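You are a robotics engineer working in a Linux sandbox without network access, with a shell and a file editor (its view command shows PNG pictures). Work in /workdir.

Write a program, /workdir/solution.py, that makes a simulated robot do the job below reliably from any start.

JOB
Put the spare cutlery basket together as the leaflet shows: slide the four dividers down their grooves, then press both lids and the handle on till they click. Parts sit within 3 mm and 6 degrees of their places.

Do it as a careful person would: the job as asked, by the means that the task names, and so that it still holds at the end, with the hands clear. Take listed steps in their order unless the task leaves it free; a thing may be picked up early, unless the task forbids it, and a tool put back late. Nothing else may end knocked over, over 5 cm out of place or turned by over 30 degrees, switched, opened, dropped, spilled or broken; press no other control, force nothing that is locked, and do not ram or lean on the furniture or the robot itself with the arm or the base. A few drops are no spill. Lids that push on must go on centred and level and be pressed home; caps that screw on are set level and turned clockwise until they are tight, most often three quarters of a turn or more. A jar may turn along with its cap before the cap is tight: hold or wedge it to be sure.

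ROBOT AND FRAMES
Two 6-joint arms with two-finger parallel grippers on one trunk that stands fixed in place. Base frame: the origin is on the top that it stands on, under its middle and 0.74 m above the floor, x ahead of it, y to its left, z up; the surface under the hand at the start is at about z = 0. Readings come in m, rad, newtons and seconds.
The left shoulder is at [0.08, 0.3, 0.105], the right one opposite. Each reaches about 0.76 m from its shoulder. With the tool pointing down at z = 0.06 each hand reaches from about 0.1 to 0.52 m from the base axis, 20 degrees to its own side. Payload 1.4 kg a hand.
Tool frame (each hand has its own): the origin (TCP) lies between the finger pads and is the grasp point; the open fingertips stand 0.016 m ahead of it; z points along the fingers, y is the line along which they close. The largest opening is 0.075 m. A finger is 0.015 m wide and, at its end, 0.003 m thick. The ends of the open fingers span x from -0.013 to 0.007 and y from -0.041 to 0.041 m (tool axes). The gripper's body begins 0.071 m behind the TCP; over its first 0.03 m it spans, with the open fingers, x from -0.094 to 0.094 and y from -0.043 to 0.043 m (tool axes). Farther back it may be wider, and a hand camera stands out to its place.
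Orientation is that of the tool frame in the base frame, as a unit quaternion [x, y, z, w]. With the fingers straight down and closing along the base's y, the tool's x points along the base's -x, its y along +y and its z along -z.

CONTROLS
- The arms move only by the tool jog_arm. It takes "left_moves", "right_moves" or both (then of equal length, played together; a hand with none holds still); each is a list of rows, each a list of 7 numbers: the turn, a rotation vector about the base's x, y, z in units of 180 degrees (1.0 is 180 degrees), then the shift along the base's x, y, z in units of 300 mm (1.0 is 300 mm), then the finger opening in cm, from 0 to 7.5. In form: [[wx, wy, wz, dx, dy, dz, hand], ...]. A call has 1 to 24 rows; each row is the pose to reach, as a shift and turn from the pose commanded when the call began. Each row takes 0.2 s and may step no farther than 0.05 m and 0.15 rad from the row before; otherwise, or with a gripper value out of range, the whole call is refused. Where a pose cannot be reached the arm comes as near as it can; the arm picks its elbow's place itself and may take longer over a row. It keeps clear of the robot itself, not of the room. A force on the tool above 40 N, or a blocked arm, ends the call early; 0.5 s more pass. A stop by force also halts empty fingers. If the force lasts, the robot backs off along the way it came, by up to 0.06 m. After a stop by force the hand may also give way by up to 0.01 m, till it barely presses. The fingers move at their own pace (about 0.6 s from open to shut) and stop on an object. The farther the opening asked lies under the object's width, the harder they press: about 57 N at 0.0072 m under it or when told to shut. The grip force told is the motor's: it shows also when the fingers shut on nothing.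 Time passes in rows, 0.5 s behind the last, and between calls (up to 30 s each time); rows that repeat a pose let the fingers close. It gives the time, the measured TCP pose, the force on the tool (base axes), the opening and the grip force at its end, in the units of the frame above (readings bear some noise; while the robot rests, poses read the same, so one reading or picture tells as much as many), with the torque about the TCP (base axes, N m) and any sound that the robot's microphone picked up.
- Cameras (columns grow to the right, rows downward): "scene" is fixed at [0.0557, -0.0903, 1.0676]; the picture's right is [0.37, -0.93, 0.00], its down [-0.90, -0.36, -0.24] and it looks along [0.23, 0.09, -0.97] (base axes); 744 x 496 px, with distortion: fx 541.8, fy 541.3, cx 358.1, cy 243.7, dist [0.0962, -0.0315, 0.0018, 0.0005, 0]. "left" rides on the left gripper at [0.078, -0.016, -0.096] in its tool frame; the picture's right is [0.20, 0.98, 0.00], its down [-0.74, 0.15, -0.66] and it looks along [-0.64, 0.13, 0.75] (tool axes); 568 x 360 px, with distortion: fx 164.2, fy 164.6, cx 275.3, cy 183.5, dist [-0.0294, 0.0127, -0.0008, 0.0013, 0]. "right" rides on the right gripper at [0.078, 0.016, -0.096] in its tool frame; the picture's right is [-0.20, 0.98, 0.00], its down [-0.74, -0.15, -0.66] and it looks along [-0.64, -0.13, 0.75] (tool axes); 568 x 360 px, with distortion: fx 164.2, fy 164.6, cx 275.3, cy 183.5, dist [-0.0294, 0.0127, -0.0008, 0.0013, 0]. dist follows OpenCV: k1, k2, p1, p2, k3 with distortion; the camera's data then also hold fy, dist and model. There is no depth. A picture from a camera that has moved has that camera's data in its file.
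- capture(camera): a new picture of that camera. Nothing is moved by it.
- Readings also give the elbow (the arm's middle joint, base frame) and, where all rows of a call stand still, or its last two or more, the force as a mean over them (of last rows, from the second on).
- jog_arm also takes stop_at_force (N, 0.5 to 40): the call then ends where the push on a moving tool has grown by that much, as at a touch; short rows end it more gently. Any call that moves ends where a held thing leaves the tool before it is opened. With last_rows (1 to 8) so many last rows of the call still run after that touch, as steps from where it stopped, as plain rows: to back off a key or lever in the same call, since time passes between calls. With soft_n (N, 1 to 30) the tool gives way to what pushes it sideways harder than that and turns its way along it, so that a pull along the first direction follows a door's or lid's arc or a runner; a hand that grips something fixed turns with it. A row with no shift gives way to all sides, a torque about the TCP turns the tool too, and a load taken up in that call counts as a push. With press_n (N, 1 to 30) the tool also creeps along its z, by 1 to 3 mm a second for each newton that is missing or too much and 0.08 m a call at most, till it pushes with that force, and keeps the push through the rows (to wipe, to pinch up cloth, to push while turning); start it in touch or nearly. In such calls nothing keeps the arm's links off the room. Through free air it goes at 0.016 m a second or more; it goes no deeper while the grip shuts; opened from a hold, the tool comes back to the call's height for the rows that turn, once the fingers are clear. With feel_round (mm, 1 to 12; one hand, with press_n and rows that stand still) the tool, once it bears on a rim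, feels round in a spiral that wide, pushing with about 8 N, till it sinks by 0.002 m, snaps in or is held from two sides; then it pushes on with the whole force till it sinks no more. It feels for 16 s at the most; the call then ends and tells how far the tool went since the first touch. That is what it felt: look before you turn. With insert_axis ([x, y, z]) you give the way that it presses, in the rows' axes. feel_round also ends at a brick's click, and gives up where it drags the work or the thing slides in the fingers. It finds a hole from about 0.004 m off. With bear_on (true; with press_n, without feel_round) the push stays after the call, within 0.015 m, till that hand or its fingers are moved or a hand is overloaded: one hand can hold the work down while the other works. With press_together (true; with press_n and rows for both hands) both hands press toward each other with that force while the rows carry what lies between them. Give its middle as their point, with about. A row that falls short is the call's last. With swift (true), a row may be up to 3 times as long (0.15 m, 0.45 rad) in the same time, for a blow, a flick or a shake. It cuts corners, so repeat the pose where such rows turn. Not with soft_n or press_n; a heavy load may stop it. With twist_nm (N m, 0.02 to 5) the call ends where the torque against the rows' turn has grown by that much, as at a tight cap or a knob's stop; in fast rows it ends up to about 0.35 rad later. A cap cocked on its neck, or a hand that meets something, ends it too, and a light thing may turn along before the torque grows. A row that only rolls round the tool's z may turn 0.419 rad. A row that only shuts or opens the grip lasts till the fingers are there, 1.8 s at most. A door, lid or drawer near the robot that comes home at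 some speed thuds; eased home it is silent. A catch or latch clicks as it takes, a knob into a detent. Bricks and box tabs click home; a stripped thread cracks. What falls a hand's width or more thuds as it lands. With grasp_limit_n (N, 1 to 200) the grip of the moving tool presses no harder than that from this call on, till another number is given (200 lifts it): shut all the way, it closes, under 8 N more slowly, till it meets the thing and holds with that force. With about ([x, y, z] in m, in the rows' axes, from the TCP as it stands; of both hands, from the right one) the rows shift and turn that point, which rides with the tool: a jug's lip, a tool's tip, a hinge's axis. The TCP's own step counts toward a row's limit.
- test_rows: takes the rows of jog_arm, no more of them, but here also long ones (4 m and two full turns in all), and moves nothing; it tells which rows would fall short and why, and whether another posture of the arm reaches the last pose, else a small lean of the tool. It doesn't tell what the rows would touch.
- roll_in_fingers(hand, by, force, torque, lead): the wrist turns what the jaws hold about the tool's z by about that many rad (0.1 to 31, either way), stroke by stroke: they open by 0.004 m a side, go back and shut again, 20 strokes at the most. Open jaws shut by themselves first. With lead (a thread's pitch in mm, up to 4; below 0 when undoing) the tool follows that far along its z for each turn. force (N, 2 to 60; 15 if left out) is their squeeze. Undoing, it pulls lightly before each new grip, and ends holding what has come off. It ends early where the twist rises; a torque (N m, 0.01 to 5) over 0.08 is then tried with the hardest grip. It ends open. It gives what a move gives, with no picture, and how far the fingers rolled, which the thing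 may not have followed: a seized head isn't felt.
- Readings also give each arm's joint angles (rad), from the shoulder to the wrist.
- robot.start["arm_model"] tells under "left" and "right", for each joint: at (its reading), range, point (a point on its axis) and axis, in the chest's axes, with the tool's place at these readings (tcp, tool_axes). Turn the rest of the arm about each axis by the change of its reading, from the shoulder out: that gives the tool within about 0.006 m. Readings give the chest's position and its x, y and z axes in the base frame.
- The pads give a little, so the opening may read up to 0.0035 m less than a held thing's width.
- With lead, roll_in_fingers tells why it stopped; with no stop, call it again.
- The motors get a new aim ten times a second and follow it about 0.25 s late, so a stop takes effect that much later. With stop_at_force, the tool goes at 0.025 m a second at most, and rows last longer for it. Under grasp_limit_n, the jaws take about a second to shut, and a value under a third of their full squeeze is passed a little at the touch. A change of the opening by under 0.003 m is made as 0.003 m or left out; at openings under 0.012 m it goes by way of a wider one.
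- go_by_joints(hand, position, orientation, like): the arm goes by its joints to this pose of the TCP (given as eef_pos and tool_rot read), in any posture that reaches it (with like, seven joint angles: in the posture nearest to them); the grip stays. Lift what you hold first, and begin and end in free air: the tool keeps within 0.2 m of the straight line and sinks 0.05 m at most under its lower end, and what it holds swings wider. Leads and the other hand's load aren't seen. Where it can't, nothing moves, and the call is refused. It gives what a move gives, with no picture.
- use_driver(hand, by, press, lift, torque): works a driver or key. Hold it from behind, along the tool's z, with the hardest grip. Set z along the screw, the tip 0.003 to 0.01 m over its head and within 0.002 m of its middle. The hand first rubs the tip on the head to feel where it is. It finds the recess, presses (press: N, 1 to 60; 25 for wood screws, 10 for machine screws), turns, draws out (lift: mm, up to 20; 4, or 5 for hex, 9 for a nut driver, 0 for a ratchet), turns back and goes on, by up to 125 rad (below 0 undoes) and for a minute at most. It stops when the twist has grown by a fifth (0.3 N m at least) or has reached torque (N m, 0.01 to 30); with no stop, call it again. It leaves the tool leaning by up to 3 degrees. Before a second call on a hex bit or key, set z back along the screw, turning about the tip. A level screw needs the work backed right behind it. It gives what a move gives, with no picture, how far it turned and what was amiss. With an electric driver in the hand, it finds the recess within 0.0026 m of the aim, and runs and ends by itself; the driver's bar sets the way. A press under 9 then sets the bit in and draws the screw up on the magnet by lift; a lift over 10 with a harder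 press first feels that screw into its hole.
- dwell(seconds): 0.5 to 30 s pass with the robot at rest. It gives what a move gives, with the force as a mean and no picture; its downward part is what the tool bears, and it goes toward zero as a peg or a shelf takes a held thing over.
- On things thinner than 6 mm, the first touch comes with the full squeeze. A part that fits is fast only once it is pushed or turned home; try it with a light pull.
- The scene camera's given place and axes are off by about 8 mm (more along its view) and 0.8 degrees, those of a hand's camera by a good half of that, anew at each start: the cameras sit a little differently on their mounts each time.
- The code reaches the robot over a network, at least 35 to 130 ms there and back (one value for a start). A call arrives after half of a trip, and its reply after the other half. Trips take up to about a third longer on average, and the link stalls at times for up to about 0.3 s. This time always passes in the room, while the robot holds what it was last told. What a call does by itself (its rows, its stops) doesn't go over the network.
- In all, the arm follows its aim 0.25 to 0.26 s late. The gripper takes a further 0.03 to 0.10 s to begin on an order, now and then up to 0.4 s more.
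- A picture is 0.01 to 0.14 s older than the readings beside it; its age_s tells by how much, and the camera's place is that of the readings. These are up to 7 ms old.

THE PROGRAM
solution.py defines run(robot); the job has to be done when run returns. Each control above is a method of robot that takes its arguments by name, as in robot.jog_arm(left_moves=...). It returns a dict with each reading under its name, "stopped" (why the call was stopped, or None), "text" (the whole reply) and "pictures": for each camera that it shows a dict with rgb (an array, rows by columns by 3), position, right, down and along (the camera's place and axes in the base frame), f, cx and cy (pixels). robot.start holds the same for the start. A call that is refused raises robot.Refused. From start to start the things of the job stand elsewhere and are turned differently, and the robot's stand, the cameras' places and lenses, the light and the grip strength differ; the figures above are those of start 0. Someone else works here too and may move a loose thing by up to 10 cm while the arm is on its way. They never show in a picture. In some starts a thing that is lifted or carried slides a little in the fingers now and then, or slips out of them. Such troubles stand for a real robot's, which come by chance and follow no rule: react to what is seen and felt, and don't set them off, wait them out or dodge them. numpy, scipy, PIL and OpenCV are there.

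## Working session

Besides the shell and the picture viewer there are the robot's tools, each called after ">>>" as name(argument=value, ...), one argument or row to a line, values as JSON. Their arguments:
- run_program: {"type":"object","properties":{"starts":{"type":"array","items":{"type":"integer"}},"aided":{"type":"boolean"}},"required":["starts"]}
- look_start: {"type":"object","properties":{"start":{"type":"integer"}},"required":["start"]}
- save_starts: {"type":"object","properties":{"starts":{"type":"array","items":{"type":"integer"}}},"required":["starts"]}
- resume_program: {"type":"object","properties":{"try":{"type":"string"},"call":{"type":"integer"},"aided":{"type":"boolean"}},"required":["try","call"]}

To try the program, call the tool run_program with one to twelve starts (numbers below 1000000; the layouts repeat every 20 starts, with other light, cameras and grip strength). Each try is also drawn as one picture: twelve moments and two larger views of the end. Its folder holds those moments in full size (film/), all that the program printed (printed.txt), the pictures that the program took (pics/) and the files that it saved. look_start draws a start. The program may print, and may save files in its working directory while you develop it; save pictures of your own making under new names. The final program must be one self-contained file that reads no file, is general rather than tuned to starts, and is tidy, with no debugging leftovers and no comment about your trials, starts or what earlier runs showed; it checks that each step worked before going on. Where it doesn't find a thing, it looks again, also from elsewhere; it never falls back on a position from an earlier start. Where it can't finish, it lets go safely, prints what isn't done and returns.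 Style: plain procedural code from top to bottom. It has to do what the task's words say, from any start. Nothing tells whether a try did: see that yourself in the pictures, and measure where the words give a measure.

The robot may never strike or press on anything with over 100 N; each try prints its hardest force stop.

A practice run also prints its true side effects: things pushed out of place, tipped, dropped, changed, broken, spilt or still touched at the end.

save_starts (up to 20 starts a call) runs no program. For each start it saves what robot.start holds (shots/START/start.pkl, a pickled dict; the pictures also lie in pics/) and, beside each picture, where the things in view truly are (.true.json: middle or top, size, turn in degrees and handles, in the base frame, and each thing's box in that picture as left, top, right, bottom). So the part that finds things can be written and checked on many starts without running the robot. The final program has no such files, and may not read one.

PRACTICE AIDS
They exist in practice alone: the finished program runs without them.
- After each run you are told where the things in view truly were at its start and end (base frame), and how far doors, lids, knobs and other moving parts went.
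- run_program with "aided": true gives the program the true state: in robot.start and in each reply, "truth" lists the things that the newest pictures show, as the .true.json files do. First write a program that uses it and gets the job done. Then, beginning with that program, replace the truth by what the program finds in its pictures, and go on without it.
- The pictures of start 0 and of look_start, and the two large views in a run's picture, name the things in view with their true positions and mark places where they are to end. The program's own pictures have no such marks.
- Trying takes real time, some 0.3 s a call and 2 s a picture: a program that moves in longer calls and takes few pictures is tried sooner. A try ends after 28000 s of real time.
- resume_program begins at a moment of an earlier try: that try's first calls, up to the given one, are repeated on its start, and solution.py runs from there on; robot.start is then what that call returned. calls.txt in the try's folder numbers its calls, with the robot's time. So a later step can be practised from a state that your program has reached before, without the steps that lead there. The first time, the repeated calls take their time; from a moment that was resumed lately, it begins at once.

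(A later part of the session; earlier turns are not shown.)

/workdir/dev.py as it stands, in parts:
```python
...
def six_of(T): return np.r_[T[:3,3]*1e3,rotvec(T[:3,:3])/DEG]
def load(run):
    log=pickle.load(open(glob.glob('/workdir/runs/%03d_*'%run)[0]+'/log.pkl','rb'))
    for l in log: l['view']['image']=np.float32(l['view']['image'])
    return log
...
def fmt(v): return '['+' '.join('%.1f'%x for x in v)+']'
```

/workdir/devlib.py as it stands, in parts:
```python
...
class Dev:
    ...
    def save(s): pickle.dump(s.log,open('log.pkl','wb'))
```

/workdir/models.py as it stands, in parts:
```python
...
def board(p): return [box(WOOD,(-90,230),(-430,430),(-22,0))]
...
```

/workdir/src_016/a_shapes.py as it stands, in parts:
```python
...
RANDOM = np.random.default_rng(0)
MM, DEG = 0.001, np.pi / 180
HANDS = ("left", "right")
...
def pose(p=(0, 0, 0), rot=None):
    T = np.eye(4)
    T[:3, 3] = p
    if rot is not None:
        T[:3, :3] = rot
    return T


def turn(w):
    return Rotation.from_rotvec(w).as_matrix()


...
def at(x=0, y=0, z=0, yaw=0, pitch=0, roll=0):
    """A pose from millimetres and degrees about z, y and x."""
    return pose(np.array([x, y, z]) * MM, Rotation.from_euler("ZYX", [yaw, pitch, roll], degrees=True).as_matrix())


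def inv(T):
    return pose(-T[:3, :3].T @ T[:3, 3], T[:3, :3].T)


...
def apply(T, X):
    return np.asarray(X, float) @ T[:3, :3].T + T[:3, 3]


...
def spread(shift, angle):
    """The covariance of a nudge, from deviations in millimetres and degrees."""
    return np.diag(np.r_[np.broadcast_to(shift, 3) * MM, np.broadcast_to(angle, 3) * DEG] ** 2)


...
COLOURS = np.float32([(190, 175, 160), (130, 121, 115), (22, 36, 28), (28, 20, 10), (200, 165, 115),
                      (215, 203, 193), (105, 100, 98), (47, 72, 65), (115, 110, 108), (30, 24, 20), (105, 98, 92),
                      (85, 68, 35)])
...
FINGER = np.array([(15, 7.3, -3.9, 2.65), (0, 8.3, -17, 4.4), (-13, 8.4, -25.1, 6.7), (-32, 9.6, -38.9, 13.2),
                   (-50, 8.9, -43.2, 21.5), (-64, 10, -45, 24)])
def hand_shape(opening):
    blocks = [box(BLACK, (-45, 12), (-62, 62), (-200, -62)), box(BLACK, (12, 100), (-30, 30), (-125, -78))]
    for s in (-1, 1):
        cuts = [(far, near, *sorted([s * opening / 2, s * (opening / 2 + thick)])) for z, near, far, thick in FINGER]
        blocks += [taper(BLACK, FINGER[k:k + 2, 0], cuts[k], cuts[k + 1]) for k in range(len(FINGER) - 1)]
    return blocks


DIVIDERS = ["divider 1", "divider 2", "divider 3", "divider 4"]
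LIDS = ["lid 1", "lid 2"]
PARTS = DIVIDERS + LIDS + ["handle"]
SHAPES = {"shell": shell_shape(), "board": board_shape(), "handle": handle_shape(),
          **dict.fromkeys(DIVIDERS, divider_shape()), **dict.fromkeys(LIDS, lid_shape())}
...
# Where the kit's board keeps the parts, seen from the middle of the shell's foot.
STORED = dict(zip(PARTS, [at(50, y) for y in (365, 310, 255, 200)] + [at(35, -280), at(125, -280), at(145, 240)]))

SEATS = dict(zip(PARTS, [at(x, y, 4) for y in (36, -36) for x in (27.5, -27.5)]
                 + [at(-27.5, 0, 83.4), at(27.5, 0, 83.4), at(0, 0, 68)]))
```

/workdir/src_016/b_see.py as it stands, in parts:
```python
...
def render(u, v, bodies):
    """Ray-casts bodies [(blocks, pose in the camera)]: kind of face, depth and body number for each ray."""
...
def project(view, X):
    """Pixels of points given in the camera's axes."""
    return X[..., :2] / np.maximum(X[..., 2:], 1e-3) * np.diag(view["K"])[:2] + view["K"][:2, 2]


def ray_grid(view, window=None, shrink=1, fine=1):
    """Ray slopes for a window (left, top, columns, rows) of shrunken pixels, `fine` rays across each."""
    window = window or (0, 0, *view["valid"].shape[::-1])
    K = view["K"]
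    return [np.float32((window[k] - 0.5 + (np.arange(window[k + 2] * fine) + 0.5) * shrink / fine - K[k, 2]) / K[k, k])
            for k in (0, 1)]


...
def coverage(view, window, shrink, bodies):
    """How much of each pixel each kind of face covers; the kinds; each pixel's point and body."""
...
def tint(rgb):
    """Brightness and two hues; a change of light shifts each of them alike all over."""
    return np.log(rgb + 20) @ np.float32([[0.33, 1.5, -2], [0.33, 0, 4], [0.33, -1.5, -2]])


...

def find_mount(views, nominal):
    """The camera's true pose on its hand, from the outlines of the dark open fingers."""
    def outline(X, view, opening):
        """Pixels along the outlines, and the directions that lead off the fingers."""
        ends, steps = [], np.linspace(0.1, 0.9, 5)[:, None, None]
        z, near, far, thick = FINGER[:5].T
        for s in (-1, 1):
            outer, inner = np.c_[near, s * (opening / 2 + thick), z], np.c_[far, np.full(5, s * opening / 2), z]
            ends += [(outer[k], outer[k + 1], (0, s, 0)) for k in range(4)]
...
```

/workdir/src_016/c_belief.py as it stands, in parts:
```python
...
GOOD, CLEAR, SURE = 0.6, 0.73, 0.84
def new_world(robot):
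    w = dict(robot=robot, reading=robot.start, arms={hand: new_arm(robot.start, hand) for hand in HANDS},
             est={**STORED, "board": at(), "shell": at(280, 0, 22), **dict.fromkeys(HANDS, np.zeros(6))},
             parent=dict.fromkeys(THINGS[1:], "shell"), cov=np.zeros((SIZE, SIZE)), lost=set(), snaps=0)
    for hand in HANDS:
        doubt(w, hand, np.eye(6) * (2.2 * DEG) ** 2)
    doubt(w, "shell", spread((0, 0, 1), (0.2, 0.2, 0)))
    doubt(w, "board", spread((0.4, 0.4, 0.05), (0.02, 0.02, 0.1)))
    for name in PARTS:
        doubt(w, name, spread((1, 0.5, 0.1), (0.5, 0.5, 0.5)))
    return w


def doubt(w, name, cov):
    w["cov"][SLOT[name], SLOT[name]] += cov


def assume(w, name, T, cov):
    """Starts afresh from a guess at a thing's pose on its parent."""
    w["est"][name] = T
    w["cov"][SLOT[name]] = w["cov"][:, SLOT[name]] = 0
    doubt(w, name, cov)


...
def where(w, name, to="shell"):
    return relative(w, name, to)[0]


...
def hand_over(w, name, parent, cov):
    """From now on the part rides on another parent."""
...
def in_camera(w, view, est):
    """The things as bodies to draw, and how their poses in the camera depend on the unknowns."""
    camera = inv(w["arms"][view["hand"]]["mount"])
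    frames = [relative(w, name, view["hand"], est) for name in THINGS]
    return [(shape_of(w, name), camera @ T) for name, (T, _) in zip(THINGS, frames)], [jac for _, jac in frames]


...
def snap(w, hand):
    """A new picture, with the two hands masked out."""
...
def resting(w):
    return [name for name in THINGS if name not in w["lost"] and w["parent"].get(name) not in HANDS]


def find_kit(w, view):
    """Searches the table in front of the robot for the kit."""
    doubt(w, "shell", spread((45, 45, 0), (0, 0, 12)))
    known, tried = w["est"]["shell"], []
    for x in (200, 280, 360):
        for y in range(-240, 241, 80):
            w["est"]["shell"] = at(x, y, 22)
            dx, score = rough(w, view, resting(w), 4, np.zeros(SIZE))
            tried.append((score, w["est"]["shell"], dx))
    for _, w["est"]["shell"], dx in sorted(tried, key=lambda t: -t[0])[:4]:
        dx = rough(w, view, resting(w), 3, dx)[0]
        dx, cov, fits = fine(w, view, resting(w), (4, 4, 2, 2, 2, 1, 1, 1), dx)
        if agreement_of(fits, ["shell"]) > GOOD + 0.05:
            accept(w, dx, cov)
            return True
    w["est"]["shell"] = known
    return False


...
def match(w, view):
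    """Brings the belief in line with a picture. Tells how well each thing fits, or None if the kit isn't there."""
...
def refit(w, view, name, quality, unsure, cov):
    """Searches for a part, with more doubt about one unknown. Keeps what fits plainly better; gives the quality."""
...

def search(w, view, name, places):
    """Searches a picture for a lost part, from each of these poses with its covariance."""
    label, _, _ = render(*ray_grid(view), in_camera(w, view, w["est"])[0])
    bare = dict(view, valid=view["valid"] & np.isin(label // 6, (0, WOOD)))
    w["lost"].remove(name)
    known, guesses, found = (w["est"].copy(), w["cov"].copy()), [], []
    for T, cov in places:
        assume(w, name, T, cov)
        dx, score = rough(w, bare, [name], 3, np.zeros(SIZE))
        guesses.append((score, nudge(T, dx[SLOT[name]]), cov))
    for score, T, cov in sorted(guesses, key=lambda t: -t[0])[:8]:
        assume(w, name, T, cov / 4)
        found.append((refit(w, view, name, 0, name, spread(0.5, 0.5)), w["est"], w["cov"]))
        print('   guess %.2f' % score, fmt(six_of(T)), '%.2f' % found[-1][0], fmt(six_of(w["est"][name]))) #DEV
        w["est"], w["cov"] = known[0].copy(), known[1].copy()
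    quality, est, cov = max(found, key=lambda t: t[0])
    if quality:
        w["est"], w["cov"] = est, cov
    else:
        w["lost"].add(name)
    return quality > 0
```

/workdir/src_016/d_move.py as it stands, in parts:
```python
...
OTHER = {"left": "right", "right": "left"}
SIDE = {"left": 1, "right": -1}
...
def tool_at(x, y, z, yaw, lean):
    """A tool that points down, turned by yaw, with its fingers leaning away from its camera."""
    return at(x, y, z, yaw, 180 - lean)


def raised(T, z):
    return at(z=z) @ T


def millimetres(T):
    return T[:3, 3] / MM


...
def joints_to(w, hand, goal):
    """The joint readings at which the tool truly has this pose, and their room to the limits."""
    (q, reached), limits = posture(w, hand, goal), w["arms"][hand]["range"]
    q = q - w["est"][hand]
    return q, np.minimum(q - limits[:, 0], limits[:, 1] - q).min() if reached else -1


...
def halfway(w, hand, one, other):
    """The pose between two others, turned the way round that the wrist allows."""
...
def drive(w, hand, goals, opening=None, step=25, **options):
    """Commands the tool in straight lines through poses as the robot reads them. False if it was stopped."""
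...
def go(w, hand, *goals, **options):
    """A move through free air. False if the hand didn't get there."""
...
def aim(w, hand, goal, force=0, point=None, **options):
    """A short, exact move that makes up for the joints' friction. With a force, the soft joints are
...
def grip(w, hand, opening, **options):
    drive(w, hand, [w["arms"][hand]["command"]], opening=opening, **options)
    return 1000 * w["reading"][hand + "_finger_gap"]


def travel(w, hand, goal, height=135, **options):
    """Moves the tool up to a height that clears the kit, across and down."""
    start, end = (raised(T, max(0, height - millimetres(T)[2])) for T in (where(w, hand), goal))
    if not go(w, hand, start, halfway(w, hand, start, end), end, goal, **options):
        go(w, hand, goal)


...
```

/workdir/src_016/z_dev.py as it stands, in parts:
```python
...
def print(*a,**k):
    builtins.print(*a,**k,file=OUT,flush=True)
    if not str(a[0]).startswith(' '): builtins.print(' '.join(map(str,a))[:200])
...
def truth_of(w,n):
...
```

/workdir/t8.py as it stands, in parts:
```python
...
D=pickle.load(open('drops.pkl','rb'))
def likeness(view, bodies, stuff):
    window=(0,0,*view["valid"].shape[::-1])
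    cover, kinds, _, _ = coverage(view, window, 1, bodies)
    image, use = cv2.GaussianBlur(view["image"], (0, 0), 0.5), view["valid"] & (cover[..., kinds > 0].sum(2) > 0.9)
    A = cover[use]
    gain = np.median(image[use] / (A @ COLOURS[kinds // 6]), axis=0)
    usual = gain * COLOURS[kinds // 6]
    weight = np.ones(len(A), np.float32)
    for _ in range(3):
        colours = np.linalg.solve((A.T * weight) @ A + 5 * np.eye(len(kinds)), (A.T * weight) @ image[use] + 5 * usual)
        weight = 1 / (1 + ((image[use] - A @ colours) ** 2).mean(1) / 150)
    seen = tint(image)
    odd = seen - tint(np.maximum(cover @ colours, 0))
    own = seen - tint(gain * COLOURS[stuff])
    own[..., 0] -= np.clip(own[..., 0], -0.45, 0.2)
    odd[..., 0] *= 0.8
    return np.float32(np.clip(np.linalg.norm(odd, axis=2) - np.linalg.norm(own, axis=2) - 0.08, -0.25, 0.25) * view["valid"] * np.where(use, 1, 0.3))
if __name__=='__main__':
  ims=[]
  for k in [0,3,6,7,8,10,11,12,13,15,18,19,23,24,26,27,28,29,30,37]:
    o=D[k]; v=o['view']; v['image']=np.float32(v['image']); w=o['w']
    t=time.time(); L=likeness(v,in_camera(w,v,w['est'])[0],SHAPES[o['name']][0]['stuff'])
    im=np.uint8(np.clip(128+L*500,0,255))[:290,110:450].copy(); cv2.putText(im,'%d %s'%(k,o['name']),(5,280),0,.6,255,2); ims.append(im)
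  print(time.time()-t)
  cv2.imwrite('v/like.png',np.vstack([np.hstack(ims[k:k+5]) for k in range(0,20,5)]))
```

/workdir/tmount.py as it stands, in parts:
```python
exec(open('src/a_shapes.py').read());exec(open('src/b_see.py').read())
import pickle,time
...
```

```bash
cd /workdir && python3 - <<'EOF'
import re
# ---- b_see
s=open('src/b_see.py').read()
new='''def likeness(view, bodies, stuff):
    """How much more each pixel looks like this stuff than like the bodies that ought to be there."""
    cover, kinds, _, _ = coverage(view, (0, 0, *view["valid"].shape[::-1]), 1, bodies)
    image = cv2.GaussianBlur(view["image"], (0, 0), 0.5)
    drawn, A, seen = cover[..., kinds > 0].sum(2), cover[view["valid"]], image[view["valid"]]
    light = np.median((seen / (A @ COLOURS[kinds // 6]))[drawn[view["valid"]] > 0.9], axis=0)
    weight = np.ones(len(A), np.float32)
    for _ in range(3):
        colours = np.linalg.solve((A.T * weight) @ A + 5 * np.eye(len(kinds)),
                                  (A.T * weight) @ seen + 5 * light * COLOURS[kinds // 6])
        weight = 1 / (1 + ((seen - A @ colours) ** 2).mean(1) / 150)
    odd, own = tint(image) - tint(np.maximum(cover @ colours, 0)), tint(image) - tint(light * COLOURS[stuff])
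    own[..., 0] -= np.clip(own[..., 0], -0.45, 0.2)
    like = np.linalg.norm(odd * [0.8, 1, 1], axis=2) - np.linalg.norm(own, axis=2) - 0.08
    return np.float32(np.clip(like, -0.25, 0.25) * view["valid"] * (0.3 + 0.7 * drawn))


def scatter(blocks, count=400):
    """Random points within a shape, and the area that each stands for when seen along x, y and z."""
    sizes = np.array([b["hi"] - b["lo"] for b in blocks])
    faces, points, areas = sizes.prod(1) / sizes.min(1), [], []
    for b, size, share in zip(blocks, sizes, faces / faces.sum()):
        X = RANDOM.uniform(b["lo"], b["hi"], (int(count * share) + 1, 3))
        keep = np.all([np.ones(len(X))] + [(X - point) @ normal < 0 for normal, point in b["cuts"]], axis=0)
        if b["holes"]:
            across = np.delete(X, b["holes"][0], 1).T
            keep &= np.any([np.searchsorted(edges, x) % 2 == 0 for edges, x in zip(b["holes"][1:], across)], axis=0)
        points.append(X[keep])
        areas.append(np.tile(size.prod() / size / len(X), (keep.sum(), 1)))
    return np.float32(np.vstack(points)), np.float32(np.vstack(areas))


def covered(view, like, X, areas, R, p):
    """How much of what looks like it a shape covers, in each of many poses."""
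    R, p = np.float32(view["camera"][:3, :3].T @ R), np.float32(apply(inv(view["camera"]), p))[:, None]
    P = X @ R.swapaxes(1, 2) + p
    pixel = np.float32(project(view, P))
    area = np.abs(p @ R)[:, 0] @ areas.T / np.maximum(P[..., 2], 0.05) ** 3 * view["K"][0, 0] ** 2
    # Points that fall on the same patch of the picture share it.
    patch = np.int64(np.clip(pixel, 0, 999) // 6) @ [1, 200] + 40000 * np.arange(len(R))[:, None]
    same = np.unique(patch, return_inverse=True)[1].reshape(patch.shape)
    area *= np.minimum(1, 36 / np.bincount(same.ravel(), area.ravel())[same])
    return (cv2.remap(like, pixel, None, cv2.INTER_LINEAR) * area).sum(1)


def scatter_poses(view, X, count):
    """Random poses, half of them level, that put some point of a shape on a pixel that looks like it."""
    weights = np.maximum(cv2.GaussianBlur(view["like"], (0, 0), 1) - 0.08, 1e-6).ravel()
    row, column = np.unravel_index(RANDOM.choice(weights.size, count, p=weights / weights.sum()), view["like"].shape)
    (u, v), eye = ray_grid(view), view["camera"][:3, 3]
    rays = np.c_[u[column], v[row], np.ones(count)] @ view["camera"][:3, :3].T
    p = eye + rays * ((RANDOM.uniform(0, 0.12, count) - eye[2]) / np.minimum(rays[:, 2], -0.1))[:, None]
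    R = turn(RANDOM.normal(size=(count, 3)) * 2)
    R[::2] = turn(RANDOM.uniform(-np.pi, np.pi, (count // 2, 1)) * [0, 0, 1]) @ turn(
        np.diag([np.pi / 2, np.pi / 2, 0])[RANDOM.integers(3, size=count // 2)])
    return R, p - (R @ X[RANDOM.integers(len(X), size=count), :, None])[..., 0]


def silhouettes(views, blocks, heights):
    """Poses in which a shape rests on the map of heights and covers most of what looks like it, the best first."""
    def score(R, p):
        P = np.float32(X @ R.swapaxes(1, 2) + p[:, None])
        under = cv2.remap(heights, P[..., :2] * np.float32([500, -500]) + 300, None, cv2.INTER_NEAREST)
        faults = (P[..., 2] - under).min(1) - 3 * MM, (np.minimum(under, 0) - P[..., 2]).max(1) - 2 * MM, p[:, 2] - 0.135
        return sum(covered(*pair, X, areas, R, p) for pair in zip(views, blurred)) - 2e5 * np.maximum(faults, 0).sum(0)

    X, areas = scatter(blocks)
    middle = X.mean(0)
    X = X - middle
    radii = np.linalg.norm(np.cross(np.eye(3)[:, None], X), axis=2).mean(1)
    R, p = (np.concatenate(a) for a in zip(*[scatter_poses(view, X, 6000) for view in views]))
    for blur, keep, rounds, step in ((3, 600, 36, 6), (2, 150, 75, 3), (1, 60, 120, 1.8), (0, 30, 150, 0.9), (0, 8, 0, 0)):
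        blurred = [cv2.GaussianBlur(cv2.dilate(cv2.GaussianBlur(view["like"], (0, 0), 0.7), None, iterations=blur),
                                    (0, 0), 0.5 + blur) for view in views]
        R, p = np.concatenate([R, R * [-1, 1, -1]]), np.concatenate([p, p])
        scores = score(R, p)
        order = np.argsort(-scores)
        cells = np.round(np.c_[p / 0.02, 1.5 * R[..., 2], 1.5 * np.abs(R[..., 0])])[order]
        order = order[np.sort(np.unique(np.int8(cells), axis=0, return_index=True)[1])[:keep]]
        R, p, scores = R[order], p[order], scores[order]
        for _ in range(rounds):
            d = RANDOM.normal(size=(len(R), 7)) * step * MM * (RANDOM.random((len(R), 7)) < 0.4)
            new_R, new_p = R @ turn(d[:, :3] / radii), p + d[:, 3:6] + 10 * d[:, 6:] * (p - views[-1]["camera"][:3, 3])
            new = score(new_R, new_p)
            better = new > scores
            R[better], p[better], scores[better] = new_R[better], new_p[better], new[better]
    print('   scores', scores.round()) #DEV
    return [pose(point - rot @ middle, rot) for rot, point in zip(R, p)]


def find_mount('''
s=s.replace('def find_mount(',new)
open('src/b_see.py','w').write(s)

# ---- c_belief
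s=open('src/c_belief.py').read()
a=s.index('def search(')
s=s[:a]+'''def search(w, views, name):
    """Searches pictures for a lost part. True if the last of them plainly shows it."""
    grid = np.arange(-0.6, 0.6, 0.002, np.float32) / 8
    depth = render(grid, grid, [(SHAPES[other], at(z=8000, roll=180) @ where(w, other)) for other in resting(w)])[1]
    heights = cv2.dilate(np.maximum(8 - depth, -0.022), np.ones((7, 7), np.uint8))
    known, found = (w["est"], w["cov"]), []
    w["lost"].remove(name)
    for T in silhouettes(views, SHAPES[name], heights) + [STORED[name], SEATS[name]]:
        w["est"], w["cov"] = known[0].copy(), known[1].copy()
        assume(w, name, T, spread(3, 4))
        found.append((refit(w, views[-1], name, 0, name, 0), w["est"], w["cov"]))
        print('   guess', fmt(six_of(T)), '%.2f' % found[-1][0], fmt(six_of(w["est"][name]))) #DEV
    quality, w["est"], w["cov"] = max(found, key=lambda t: t[0])
    if quality < CLEAR:
        w["est"], w["cov"] = known
        w["lost"].add(name)
    return quality >= CLEAR
'''
s=s.replace('''    doubt(w, "shell", spread((45, 45, 0), (0, 0, 12)))
    known, tried = w["est"]["shell"], []
''','''    known, tried = (w["est"]["shell"], w["cov"].copy()), []
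    doubt(w, "shell", spread((45, 45, 0), (0, 0, 12)))
''').replace('''    w["est"]["shell"] = known
    return False''','''    w["est"]["shell"], w["cov"] = known
    return False''')
s=s.replace('lost=set(), snaps=0)','lost=set(), hold=None,\n             snaps=0)')
open('src/c_belief.py','w').write(s)

# ---- a_shapes
s=open('src/a_shapes.py').read()
s=s.replace('''

DIVIDERS = [''','''

def hand_points(opening):
    """Points all over a hand, for telling what it would touch."""
    z = np.linspace(-64, 15, 33)
    near, far, thick = (np.interp(z, FINGER[::-1, 0], FINGER[::-1, k]) for k in (1, 2, 3))
    fingers = [np.c_[far + a * (near - far), s * (opening / 2 + b * thick), z] * MM
               for a in np.linspace(0, 1, 6) for b in (0, 0.5, 1) for s in (-1, 1)]
    body = [np.stack(np.meshgrid(*np.linspace(b["lo"], b["hi"], 7).T), -1).reshape(-1, 3) for b in hand_shape(opening)[:2]]
    return np.vstack(fingers + body)


DIVIDERS = [''')
s=s.replace('''at(145, 240)]))

SEATS''','''at(145, 240)]))
SEATS''')
open('src/a_shapes.py','w').write(s)

# ---- d_move
s=open('src/d_move.py').read()
a=s.index('def travel(')
s=s[:a]+'''def corners(name):
    return np.vstack([b["corners"] for b in SHAPES[name]])


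def clearance(w, points, name=None, T=None):
    """How far (mm) these points keep from the table and the things at rest, with the named part at T or else gone."""
    bodies = [(other, where(w, other)) for other in resting(w) if other != name] + [(name, T)] * int(T is not None)
    least = points[:, 2].min() + 22 * MM
    for other, place in bodies:
        X, (lo, hi) = apply(inv(place), points)[:, None], np.array([(b["lo"], b["hi"]) for b in SHAPES[other]]).swapaxes(0, 1)
        least = min(least, np.maximum(lo - X, X - hi).max(2).min())
    return least / MM


def overhead(w, tool, points, margin):
    """The tool's pose, raised if need be so that the points on it are higher than everything at rest."""
    top = max(apply(where(w, name), corners(name))[:, 2].max() for name in resting(w))
    return raised(tool, max(0, (top - apply(tool, points)[:, 2].min()) / MM + margin))


def travel(w, hand, goal, opening, margin=17):
    """Moves the empty hand up to a height that clears the kit, across and down."""
    start, end = (overhead(w, T, hand_points(75), margin) for T in (where(w, hand), goal))
    go(w, hand, start)
    if not go(w, hand, halfway(w, hand, start, end), end, goal, opening=opening):
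        go(w, hand, goal)


def park(w, hand):
    goal = tool_at(0, SIDE[hand] * 310, 180, -SIDE[hand] * 60, 30)
    if np.linalg.norm(millimetres(where(w, hand)) - millimetres(goal)) > 40:
        travel(w, hand, goal, 75)


def look(w, hand):
    return match(w, snap(w, hand))
'''
open('src/d_move.py','w').write(s)
EOF
cat > src/e_job.py <<'EOF'

# ---------------------------------------------------------------- taking hold of the parts

def pinches(places, yaws, leans, width, opening, tips=True):
    """Holds with the TCP, or else the very fingertips, at these places on a part; the part is that wide there."""
    return [dict(pose=tool_at(*place, yaw, lean) @ at(3 * tips, 0, -14 * tips), lean=lean, width=width, opening=opening,
                 tips=tips, points=hand_points(opening)) for place in places for yaw in yaws for lean in leans]


STEEP, ALL_ROUND = range(10, 41, 3), range(-180, 180, 10)
# For each kind of part: the hand that fits it and how hard that squeezes; the holds for fitting it, and spare ones for
# shifting it; the ways in which it rests on the board; its poses on the seat while it is lined up and while it
# enters; how low and how near its feet then have to be.
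DIVIDER = dict(
    hand="left", squeeze=25, lean=25,
    holds=pinches([(0, 0, 75)], [-90], STEEP, 49, 66, False) + pinches([(0, 0, 60)], [-90], range(49, 62, 3), 49, 66),
    spares=pinches([(0, 0, z) for z in (15, 39, 63)], (-90, 90), ALL_ROUND, 49, 66)
    + pinches([(x, 0, z) for x in (-12, 0, 12) for z in (14, 39, 64)], (0, 180), ALL_ROUND, 4, 18),
    rests=[at(0, 39, 2, roll=90), at(0, -39, 2, roll=-90), at()],
    above=at(z=96), entry=[[at(z=89.5)], [at(z=84), at(z=79), at(z=73), at(z=64)]],
    feet=[(-24, 0, 0), (24, 0, 0)], entered=70, play=4)
LID = dict(
    hand="right", squeeze=200, lean=15,
    holds=pinches([(0, 0, 30.5)], [90], STEEP, 5, 30, False),
    spares=pinches([(0, 0, 15)], (-90, 90), ALL_ROUND, 5, 30)
    + pinches([(0, y, 7) for y in (-70, 0, 70)], (-90, 90), ALL_ROUND, 54, 70),
    rests=[at()],
    above=at(y=2.5, z=20, roll=2),
    entry=[[at(y=2.5, z=13, roll=2)],
           [at(y=2.5, z=9.5, roll=2), at(y=2.5, z=6, roll=2), at(y=-2.5, z=6, roll=2), at(y=-0.3, z=6, roll=2)],
           [at(y=-0.5, z=3, roll=1), at(y=-1), at(-2, -2, yaw=1), at(2, -2, yaw=-1)]],
    feet=[(0, -97, 0), (0, 97, 0)], entered=4.6, play=4)
HANDLE = dict(
    hand="left", squeeze=200, lean=28,
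    holds=pinches([(0, 40, 99.5)], [-90], STEEP, 18, 45, False),
    spares=pinches([(0, 0, 89)], (-90, 90), ALL_ROUND, 18, 45)
    + pinches([(0, y, z) for y in (-113.5, 113.5) for z in (40, 62)], (0, 180), ALL_ROUND, 12, 36),
    rests=[at()],
    above=at(z=34), entry=[[at(z=26.5)], [at(z=21), at(z=17), at(z=12), at(z=6)]],
    feet=[(0, -113, 0), (0, 113, 0)], entered=15, play=9)
KINDS = {**dict.fromkeys(DIVIDERS, DIVIDER), **dict.fromkeys(LIDS, LID), "handle": HANDLE}


class Setback(Exception):
    """A step didn't come off; the part is looked at and taken anew."""


def backed(hold, tool, way):
    """The tool drawn back from a hold: along its fingers if they hold by their tips, else upwards."""
    return tool @ at(z=-way) if hold["tips"] else raised(tool, way)


def room_for(w, name, hand, hold, T):
    """The joints' room for a hold on the part at T. None if the hand can't get there, or would touch something."""
    tools = [backed(hold, T @ hold["pose"], way) for way in (0, 12, 25)]
    if tools[0][2, 2] > -0.3:
        return None
    free = clearance(w, np.vstack([apply(tool, hold["points"]) for tool in tools]), name, T)
    if free < -0.3:
        return None
    room = min(joints_to(w, hand, tool)[1] for tool in tools[::2])
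    return min(room, 0.15) if room > (0.02 if hold["tips"] else -0.3) else None


def choose_hold(w, name, T):
    """The hold for fitting a part that lies at T. Gives its merit, the hold, and T or its like turned half round."""
    kind, tried = KINDS[name], [(-1, None, T)]
    hand, entered = kind["hand"], raised(SEATS[name], min(kind["entered"], 64))
    for lying in (T, T @ at(yaw=180)):
        for hold in kind["holds"]:
            here = room_for(w, name, hand, hold, lying)
            there = None if here is None else room_for(w, name, hand, hold, entered)
            if there is not None and there > 0:
                facing = -SIDE[hand] * (lying @ hold["pose"])[1, 2]
                tried.append((there + 0.4 * here + 0.1 * facing - 0.003 * abs(hold["lean"] - kind["lean"]), hold, lying))
    return max(tried, key=lambda t: t[0])


def free_places(w, name):
    """Poses on the board where the part has room and the fitting hand can take it."""
    side, points = SIDE[KINDS[name]["hand"]], scatter(SHAPES[name])[0]
    for rest in KINDS[name]["rests"]:
        for x, y in ((140, 30), (-30, 240), (140, 240), (-30, 330), (50, 270), (190, 100), (140, -60)):
            for yaw in (0, 180, 30, -150, -30, 150, 60, -120, -60, 120, 90, -90):
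                T = at(x, side * y, 0, yaw) @ rest
                lying = apply(T, points)
                on_board = np.all(np.abs(lying[:, :2] / MM - [70, 0]) < [155, 425])
                if on_board and clearance(w, lying + [0, 0, 7 * MM], name) > 6 and choose_hold(w, name, T)[0] > 0.03:
                    yield T


def spot(w, name, hand, *doubts):
    """Looks at a part; if it fits badly, searches for it with each of these doubts. True if it is plainly seen."""
    view = snap(w, hand)
    fits = match(w, view)
    quality = fits[name][0] * (fits[name][1] > 150) if fits else 0
    for unsure, cov in doubts:
        if quality < SURE:
            quality = refit(w, view, name, quality, unsure, cov)
    if quality < GOOD + 0.05: print("UNSEEN", name, quality) #DEV
    return quality > GOOD + 0.05


def lose(w, name, reason):
    """The part's pose is no longer known."""
    if w["parent"][name] != "shell":
        hand_over(w, name, "shell", 0)
    w["lost"].add(name)
    raise Setback(reason)


def locate(w, name):
    """Looks for a lost part from two sides: round its last place first, then all along the board."""
    last = np.clip(millimetres(where(w, name))[:2], (0, -330), (140, 330))
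    for x, y in [last] + sorted(((70, y) for y in range(-330, 331, 110)), key=lambda place: abs(place[1] - last[1])):
        hand = KINDS[name]["hand"] if abs(y) < 130 else "left" if y > 0 else "right"
        park(w, OTHER[hand])
        views = []
        for yaw in (100, 35):
            travel(w, hand, at(x, y, 0, -SIDE[hand] * yaw) @ tool_at(-55, 0, 205, 0, 0), 75, margin=70)
            view = snap(w, hand)
            if match(w, view) or find_kit(w, view):
                view["camera"] = where(w, hand) @ w["arms"][hand]["mount"]
                view["like"] = likeness(view, in_camera(w, view, w["est"])[0], SHAPES[name][0]["stuff"])
                views.append(view)
        if views and views[-1] is view and search(w, views, name):
            print("FOUND", name, fmt(six_of(where(w, name))), truth_of(w, name)) #DEV
            return
        print("NOT FOUND", name) #DEV
    raise Setback("it is nowhere to be seen")


def holder(w, name):
    """The hand that holds the part, if it still does."""
    hand = w["parent"][name]
    if abs(1000 * w["reading"][hand + "_finger_gap"] - w["hold"]["width"]) > 3:
        lose(w, name, "it slipped out of the fingers")
    return hand


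def check(w, name, watched=False):
    """Looks at a part in the fingers, and finds it again if it has slid; the other hand may look too."""
    hand = holder(w, name)
    seen = spot(w, name, hand, (name, spread(1.5, 2)), (name, spread(6, 9)))
    return spot(w, name, OTHER[hand], (hand, np.eye(6) * (0.6 * DEG) ** 2)) and seen if watched else seen


def fetch(w, name, hand, hold):
    """Closes in on a part, looking on the way, and grips it."""
    print(' ', name, 'hold', hand, fmt(six_of(hold["pose"])), hold["lean"], hold["width"]) #DEV
    park(w, OTHER[hand])
    planned = where(w, name)
    travel(w, hand, backed(hold, planned @ hold["pose"], 50), hold["opening"])
    for way in (22, 0, 0):
        if not spot(w, name, hand, (name, spread((3, 3, 0.5), 3)), (name, spread((8, 12, 0.5), (1, 1, 6)))):
            go(w, hand, backed(hold, where(w, hand), 22))
            lose(w, name, "it isn't where it was")
        aim(w, hand, backed(hold, where(w, name) @ hold["pose"], way))
    if abs(grip(w, hand, 0, grasp_limit_n=KINDS[name]["squeeze"]) - hold["width"]) > 3:
        grip(w, hand, hold["opening"])
        go(w, hand, backed(hold, where(w, hand), 30))
        lose(w, name, "the fingers missed it")
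    hand_over(w, name, hand, spread((1, 0.7, 0.5), 1))
    # The pads square the part up and centre it.
    tool, across = where(w, hand, name), hold["pose"][:3, 1]
    tool[:3, :3] = turn(np.cross(tool[:3, 1], across)) @ tool[:3, :3]
    tool[:3, 3] -= across * ((tool[:3, 3] - hold["pose"][:3, 3]) @ across)
    w["est"][name], w["hold"] = inv(tool), hold
    check(w, name)


def steer(w, name, goal):
    """Brings the held part to a pose. False if it has caught on something on the way down."""
    hand = holder(w, name)
    aim(w, hand, goal @ where(w, hand, name))
    return millimetres(where(w, name))[2] < millimetres(goal)[2] + 6.3


def carry(w, name, goal):
    """Lifts the held part clear of everything and brings it over a goal."""
    def high(tool):
        return overhead(w, tool, apply(w["est"][name], corners(name)), 9)

    hand = holder(w, name)
    go(w, hand, raised(where(w, hand), 32), step=12)
    check(w, name)
    start, end = high(where(w, hand)), high(goal @ where(w, hand, name))
    middle = high(halfway(w, hand, start, end))
    go(w, hand, start, high(halfway(w, hand, start, middle)), middle)
    check(w, name)
    end = high(goal @ where(w, hand, name))
    go(w, hand, high(halfway(w, hand, middle, end)), end)
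    check(w, name)


def let_go(w, name):
    hand, hold = w["parent"][name], w["hold"]
    hand_over(w, name, "shell", spread(0.5, 0.5))
    grip(w, hand, hold["width"] + 11 if name in DIVIDERS else hold["opening"])
    go(w, hand, backed(hold, where(w, hand), 30))


def set_down(w, name, goal):
    """Puts the held part on the board."""
    carry(w, name, goal)
    for z in (30, 8, 4):
        steer(w, name, raised(goal, z))
        check(w, name)
    steer(w, name, goal)
    let_go(w, name)


def shift(w, name):
    """Takes a part that lies awkwardly by whatever can be reached, and lays it where it can be taken for fitting."""
    holds = [(room, hand, hold) for hand in HANDS for hold in KINDS[name]["spares"]
             if (room := room_for(w, name, hand, hold, where(w, name))) is not None]
    print('  spares', len(holds)) #DEV
    for goal in free_places(w, name) if holds else []:
        both = [(min(here, there) - 0.1 * (where(w, name) @ hold["pose"])[2, 2], hand, hold) for here, hand, hold in holds
                if (there := room_for(w, name, hand, hold, goal)) is not None]
        if both:
            print('SHIFT', name, fmt(six_of(goal)), len(both)) #DEV
            fetch(w, name, *max(both, key=lambda t: t[0])[1:])
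            return set_down(w, name, goal)
    lose(w, name, "it lies where it can't be taken")


def put_away(w, name):
    """Gets a part that couldn't be fitted out of the fingers, onto the board."""
    hand = holder(w, name)
    for goal in free_places(w, name):
        if room_for(w, name, hand, w["hold"], goal) is not None:
            return set_down(w, name, goal)
    set_down(w, name, at(140, 0))


# ---------------------------------------------------------------- the job

def survey(w):
    """Raises both hands and looks for the kit, from further places if need be."""
    for hand in HANDS:
        x, y, _ = millimetres(w["arms"][hand]["command"])
        drive(w, hand, [tool_at(x, y, 145, 0, 8), tool_at(x, y, 200, 0, 25)])
    for x, y, z, yaw in ((300, 200, 230, 55), (260, 130, 250, 35), (330, 260, 230, 75)):
        for hand in HANDS:
            drive(w, hand, [tool_at(x, SIDE[hand] * y, z, -SIDE[hand] * yaw, 30)])
        for hand in HANDS:
            if find_kit(w, snap(w, hand)):
                look(w, OTHER[hand])
                return True
    return False


def feet(name, T):
    return apply(T, np.array(KINDS[name]["feet"]) * MM) / MM


def is_within(w, name, height, play):
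    """Whether the part stands upright with its feet that near (mm) to their seat."""
    T = inv(SEATS[name]) @ where(w, name)
    off = min((feet(name, T @ at(yaw=yaw)) - KINDS[name]["feet"] for yaw in (0, 180)), key=np.linalg.norm)
    return T[2, 2] > 0.97 and off[:, 2].max() < height and np.abs(off[:, :2]).max() < play


def has_entered(w, name, margin=0):
    return is_within(w, name, KINDS[name]["entered"] - margin, KINDS[name]["play"])


def line_up(w, name, goal):
    """Looks and corrects until the held part's feet are where the goal has them."""
    for _ in range(9):
        seen = check(w, name, name == "handle")
        if seen and np.abs((feet(name, where(w, name)) - feet(name, goal)) * [1, 0.7, 0.4]).max() < 0.7:
            return
        steer(w, name, goal)


def enter(w, name):
    """Lines the held part up over its seat and lowers it in; if it catches on the rim, it tries a little aside."""
    kind = KINDS[name]
    if name == "handle":
        travel(w, "right", tool_at(-55, -125, 140, 48, 35), 0)
    for x, y in ((0, 0), (0, 0), (0.8, 0), (-0.8, 0), (0, 1), (0, -1), (0, 0)):
        seat = SEATS[name] @ at(x, y)
        steer(w, name, seat @ kind["above"])
        check(w, name, name == "handle")
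        for stage in kind["entry"][:-1]:
            if all(steer(w, name, seat @ T) for T in stage):
                line_up(w, name, seat @ stage[-1])
        for T in kind["entry"][-1]:
            if not steer(w, name, seat @ T) or has_entered(w, name, 1):
                break
        check(w, name, name == "handle")
        if has_entered(w, name):
            return
        print("CAUGHT", name, (feet(name, where(w, name)) - feet(name, seat)).round(1).tolist()) #DEV
        hand = holder(w, name)
        go(w, hand, raised(where(w, hand), max(0, 98 - millimetres(where(w, name))[2])), step=8)
    raise Setback("it wouldn't go in")


def slide_home(w, name):
    """Slides a held divider down its grooves as far as the fingers can follow, and lets it run on."""
    hand = holder(w, name)
    for z in (50, 34):
        goal = raised(SEATS[name], z)
        if clearance(w, apply(goal @ where(w, hand, name), w["hold"]["points"])) > 2:
            steer(w, name, goal)
    let_go(w, name)
    assume(w, name, SEATS[name], spread((0.5, 0.5, 2), 0.5))


def push_home(w, name):
    """Pushes a divider that sticks in its grooves down with the shut fingers."""
    hand, tool = KINDS[name]["hand"], tool_at(0, 0, 78, -90, 12) @ at(z=-16)
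    park(w, OTHER[hand])
    travel(w, hand, raised(SEATS[name], millimetres(where(w, name))[2] + 20) @ tool, 0)
    for z in (10, 2):
        look(w, hand)
        aim(w, hand, raised(SEATS[name], millimetres(where(w, name))[2] + z) @ tool)
    aim(w, hand, SEATS[name] @ tool, 3, stop_at_force=15)
    go(w, hand, raised(where(w, hand), 45), opening=30)
    assume(w, name, SEATS[name], spread((0.5, 0.5, 2), 0.5))


def press_home(w, name, snaps):
    """Presses a held lid or the handle on, harder and harder until it clicks."""
    hand, seat = holder(w, name), SEATS[name]
    goal = seat @ where(w, hand, name)
    for force in (6, 11, 16, 21, 26, 30, 34, 38, 42):
        aim(w, hand, goal, force, seat[:3, 3])
        if w["snaps"] > snaps:
            break
    aim(w, hand, goal, 1)
    doubt(w, hand, np.eye(6) * (0.3 * DEG) ** 2)
    check(w, name)
    print(' ', name, 'snaps', w["snaps"] - snaps, force) #DEV
    let_go(w, name)


def bring_home(w, name, snaps):
    """One attempt at a part, from wherever it is."""
    hand = KINDS[name]["hand"]
    if name in DIVIDERS and has_entered(w, name):
        push_home(w, name)
    else:
        _, hold, lying = choose_hold(w, name, where(w, name))
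        if hold is None:
            return shift(w, name)
        if not np.allclose(lying, where(w, name)):
            assume(w, name, lying, spread(2, 1))
        inside = has_entered(w, name)
        fetch(w, name, hand, hold)
        if not inside:
            carry(w, name, SEATS[name])
            enter(w, name)
        if name in DIVIDERS:
            slide_home(w, name)
        else:
            press_home(w, name, snaps)
    if not spot(w, name, hand, (name, spread((0.5, 0.5, 15 if name in DIVIDERS else 2), 0.5))):
        lose(w, name, "it isn't seen on its seat")
    print(' ', name, 'home', fmt(six_of(where(w, name))), truth_of(w, name)) #DEV


def fit(w, name):
    """Puts one part in its place, starting anew after a setback. True once it is seen there and has clicked."""
    snaps = w["snaps"]
    for _ in range(8):
        try:
            if w["parent"][name] in HANDS:
                put_away(w, name)
            elif name in w["lost"]:
                locate(w, name)
            else:
                bring_home(w, name, snaps)
        except Setback as setback:
            print(f"{name}: {setback}")
        if name in resting(w) and is_within(w, name, 2.5, 2.5) and (name in DIVIDERS or w["snaps"] > snaps):
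            doubt(w, "board", spread((0.4, 0.4, 0), (0, 0, 0.1)))
            return True
    return False


def run(robot):
    w = new_world(robot)
    if not survey(w):
        print("The kit wasn't found; nothing is done.")
        return
    for name in PARTS:
        if not fit(w, name):
            print("Not done:", ", ".join(PARTS[PARTS.index(name):]))
            break
    for hand in HANDS[::-1]:
        park(w, hand)
EOF
cat > t6.py <<'EOF'
exec(open('dev.py').read()); exec(open('src/e_job.py').read())
log=pickle.load(open('runs/016_start104/log.pkl','rb')); w=log[1]['after']; pickle.dump(w,open('w1.pkl','wb'))
EOF
python3 t6.py; cat > t6.py <<'EOF'
exec(open('dev.py').read()); exec(open('src/e_job.py').read())
w0=pickle.load(open('w1.pkl','rb'))
for sx in(243,293):
  for sy in(-115,35):
    w=copy.deepcopy(w0)
    for h in HANDS: w['est'][h]*=0
    w['est']['shell']=at(sx,sy,22); out=[]; t=time.time()
    for n in PARTS:
        w['est'][n]=STORED[n]; m,h,l=choose_hold(w,n,STORED[n]); out.append('%.2f/%s/%d'%(m,h and h['lean'],l[0,0]))
        w['est'][n]=SEATS[n]
    print(sx,sy,*out,'%.1fs'%(time.time()-t))
    w['est'].update(STORED)
    for p in((140,30,0),(-30,240,0),(140,240,0),(20,40,90)):
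        print('  flat',p,*['%5.2f'%choose_hold(w,'divider 1',at(*p,yaw)@DIVIDER['rests'][0])[0] for yaw in range(-180,180,30)])
EOF
python3 t6.py
```

```text
243 -115 0.25/25/1 0.25/25/1 0.24/31/1 0.25/28/1 0.20/10/1 0.23/16/1 0.26/28/1 35.5s
  flat (140, 30, 0) -1.00 -1.00 -1.00 -1.00 -1.00 -1.00 -1.00 -1.00 -1.00 -1.00 -1.00 -1.00
  flat (-30, 240, 0) -1.00 -1.00 -1.00  0.14  0.11  0.07  0.02 -1.00 -1.00 -1.00 -1.00 -1.00
  flat (140, 240, 0) -1.00 -1.00 -1.00 -1.00 -1.00 -1.00 -1.00 -1.00 -1.00 -1.00 -1.00 -1.00
  flat (20, 40, 90) -1.00 -1.00 -1.00  0.14 -1.00 -1.00 -1.00 -1.00 -1.00 -1.00 -1.00  0.19
243 35 0.17/19/1 0.22/25/1 0.25/25/1 0.25/25/1 0.23/16/1 0.23/16/1 0.20/28/1 36.9s
  flat (140, 30, 0) -1.00 -1.00 -1.00 -1.00 -1.00 -1.00 -1.00 -1.00 -1.00 -1.00 -1.00 -1.00
  flat (-30, 240, 0) -1.00  0.19  0.16 -1.00  0.11  0.08  0.05 -1.00 -1.00 -1.00 -1.00 -1.00
  flat (140, 240, 0) -1.00 -1.00 -1.00 -1.00 -1.00 -1.00 -1.00 -1.00 -1.00 -1.00 -1.00 -1.00
  flat (20, 40, 90)  0.20 -1.00 -1.00  0.14  0.07 -1.00 -1.00 -1.00 -1.00 -1.00 -1.00  0.19
293 -115 0.25/28/1 0.25/25/1 0.23/37/1 0.24/31/1 0.23/13/1 0.23/16/1 0.25/34/1 36.1s
  flat (140, 30, 0) -1.00 -1.00 -1.00 -1.00 -1.00 -1.00 -1.00 -1.00 -1.00 -1.00 -1.00 -1.00
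  flat (-30, 240, 0) -1.00 -1.00 -1.00  0.14  0.11  0.07  0.01 -1.00 -1.00 -1.00 -1.00 -1.00
  flat (140, 240, 0) -1.00 -1.00 -1.00 -1.00 -1.00 -1.00 -1.00 -1.00 -1.00 -1.00 -1.00 -1.00
  flat (20, 40, 90) -1.00 -1.00 -1.00  0.14 -1.00 -1.00 -1.00 -1.00 -1.00 -1.00 -1.00  0.19
293 35 0.20/25/1 0.23/25/1 0.25/25/1 0.25/25/1 0.23/16/1 0.23/19/1 0.16/31/1 36.5s
  flat (140, 30, 0) -1.00 -1.00 -1.00 -1.00 -1.00 -1.00 -1.00 -1.00 -1.00 -1.00 -1.00 -1.00
  flat (-30, 240, 0) -1.00  0.19  0.15 -1.00  0.11  0.08  0.05 -1.00 -1.00 -1.00 -1.00 -1.00
  flat (140, 240, 0) -1.00 -1.00 -1.00 -1.00 -1.00 -1.00 -1.00 -1.00 -1.00 -1.00 -1.00 -1.00
  flat (20, 40, 90)  0.20 -1.00 -1.00  0.09  0.11 -1.00 -1.00 -1.00 -1.00 -1.00 -1.00  0.16
```

```bash
cd /workdir && ls runs/016_start104 runs/016_start104/film && ls v | tr '\n' ' ' | cut -c1-900
```

```text
runs/016_start104:
calls.txt
film
film.png
log.pkl
log.txt
moves.pkl
pics
printed.txt
solution.py

runs/016_start104/film:
00_0s.png
01_37s.png
02_62s.png
03_92s.png
04_132s.png
05_168s.png
06_212s.png
07_276s.png
08_352s.png
09_483s.png
10_604s.png
11_761s.png
a.png b.png c.png drops.png like.png scenes0.png scenes1.png 
```

```bash
cd /workdir && python3 -c "
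from PIL import Image
ims=[Image.open('runs/016_start104/film/'+n) for n in ('00_0s.png','03_92s.png','09_483s.png','10_604s.png')]
print(ims[0].size)
w,h=ims[0].size
o=Image.new('RGB',(2*w,2*h))
for k,i in enumerate(ims): o.paste(i,(k%2*w,k//2*h))
o.thumbnail((1500,1100)); o.save('v/a.png')"
```

```text
(640, 400)
```

View /workdir/v/a.png

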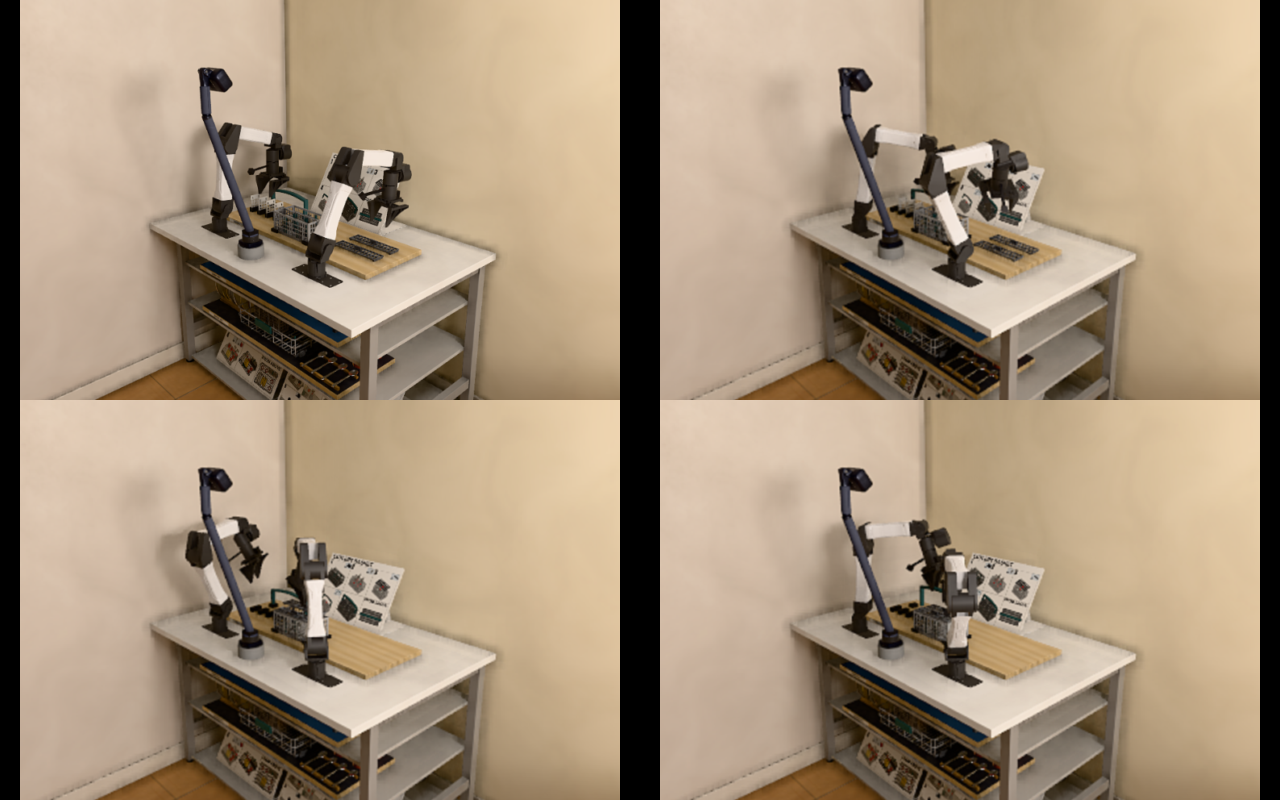

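```bash
cd /workdir && python3 - <<'EOF'
s=open('src/a_shapes.py').read()
s=s.replace('''    body = [np.stack(np.meshgrid(*np.linspace(b["lo"], b["hi"], 7).T), -1).reshape(-1, 3) for b in hand_shape(opening)[:2]]
''','''    body = [np.stack(np.meshgrid(*np.linspace(lo, hi, 7).T), -1).reshape(-1, 3) * MM
            for lo, hi in (((-40, -45, -200), (40, 45, -70)), ((40, -28, -125), (98, 28, -78)))]
''')
open('src/a_shapes.py','w').write(s)
s=open('src/d_move.py').read()
a=s.index('def clearance('); b=s.index('def overhead(')
s=s[:a]+'''def clearance(w, points, name=None, T=None):
    """How far (up to 10 mm) these points keep from the table, the leaflet behind the board and the things at rest,
    with the named part at T or else gone."""
    least = min(10 * MM, points[:, 2].min() + 22 * MM, 245 * MM - (points @ [1, 0, -0.3]).max())
    for other, place in [(n, where(w, n)) for n in resting(w) if n != name] + [(name, T)] * int(T is not None):
        lo, hi = np.array([(b["lo"], b["hi"]) for b in SHAPES[other]]).swapaxes(0, 1)
        X = apply(inv(place), points)
        X = X[np.maximum(lo.min(0) - X, X - hi.max(0)).max(1) < least, None]
        least = np.maximum(lo - X, X - hi).max(2).min(initial=least)
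    return least / MM


'''+s[b:]
open('src/d_move.py','w').write(s)
EOF
cat > t6.py <<'EOF'
exec(open('dev.py').read()); exec(open('src/e_job.py').read())
w0=pickle.load(open('w1.pkl','rb'))
for sx,sy in((243,-115),(293,35),(293,-115)):
    w=copy.deepcopy(w0)
    for h in HANDS: w['est'][h]*=0
    w['est']['shell']=at(sx,sy,22); out=[]; t=time.time()
    for n in PARTS:
        w['est'][n]=STORED[n]; m,h,l=choose_hold(w,n,STORED[n]); out.append('%.2f/%s/%d'%(m,h and h['lean'],l[0,0]))
        w['est'][n]=SEATS[n]
    print(sx,sy,*out,'%.1fs'%(time.time()-t))
    w['est'].update(STORED)
    for p in((140,30,0),(-30,240,0),(-40,170,0),(20,40,90)):
        print('  flat',p,*['%5.2f'%choose_hold(w,'divider 1',at(*p,yaw)@DIVIDER['rests'][0])[0] for yaw in range(-180,180,30)])
    for n in('divider 1','lid 1','handle'):
        t=time.time(); P=list(free_places(w,n)); print('  ',n,len(P),'%.0fs'%(time.time()-t),*[fmt(np.r_[millimetres(T)[:2],np.degrees(np.arctan2(T[1,0],T[0,0])),T[2,1]]).replace('.0','') for T in P[:8]])
EOF
python3 t6.py
```

```text
Still running in the background as job /tmp/bash_jobs.1000/7023a94a290f (pid 4994).
```

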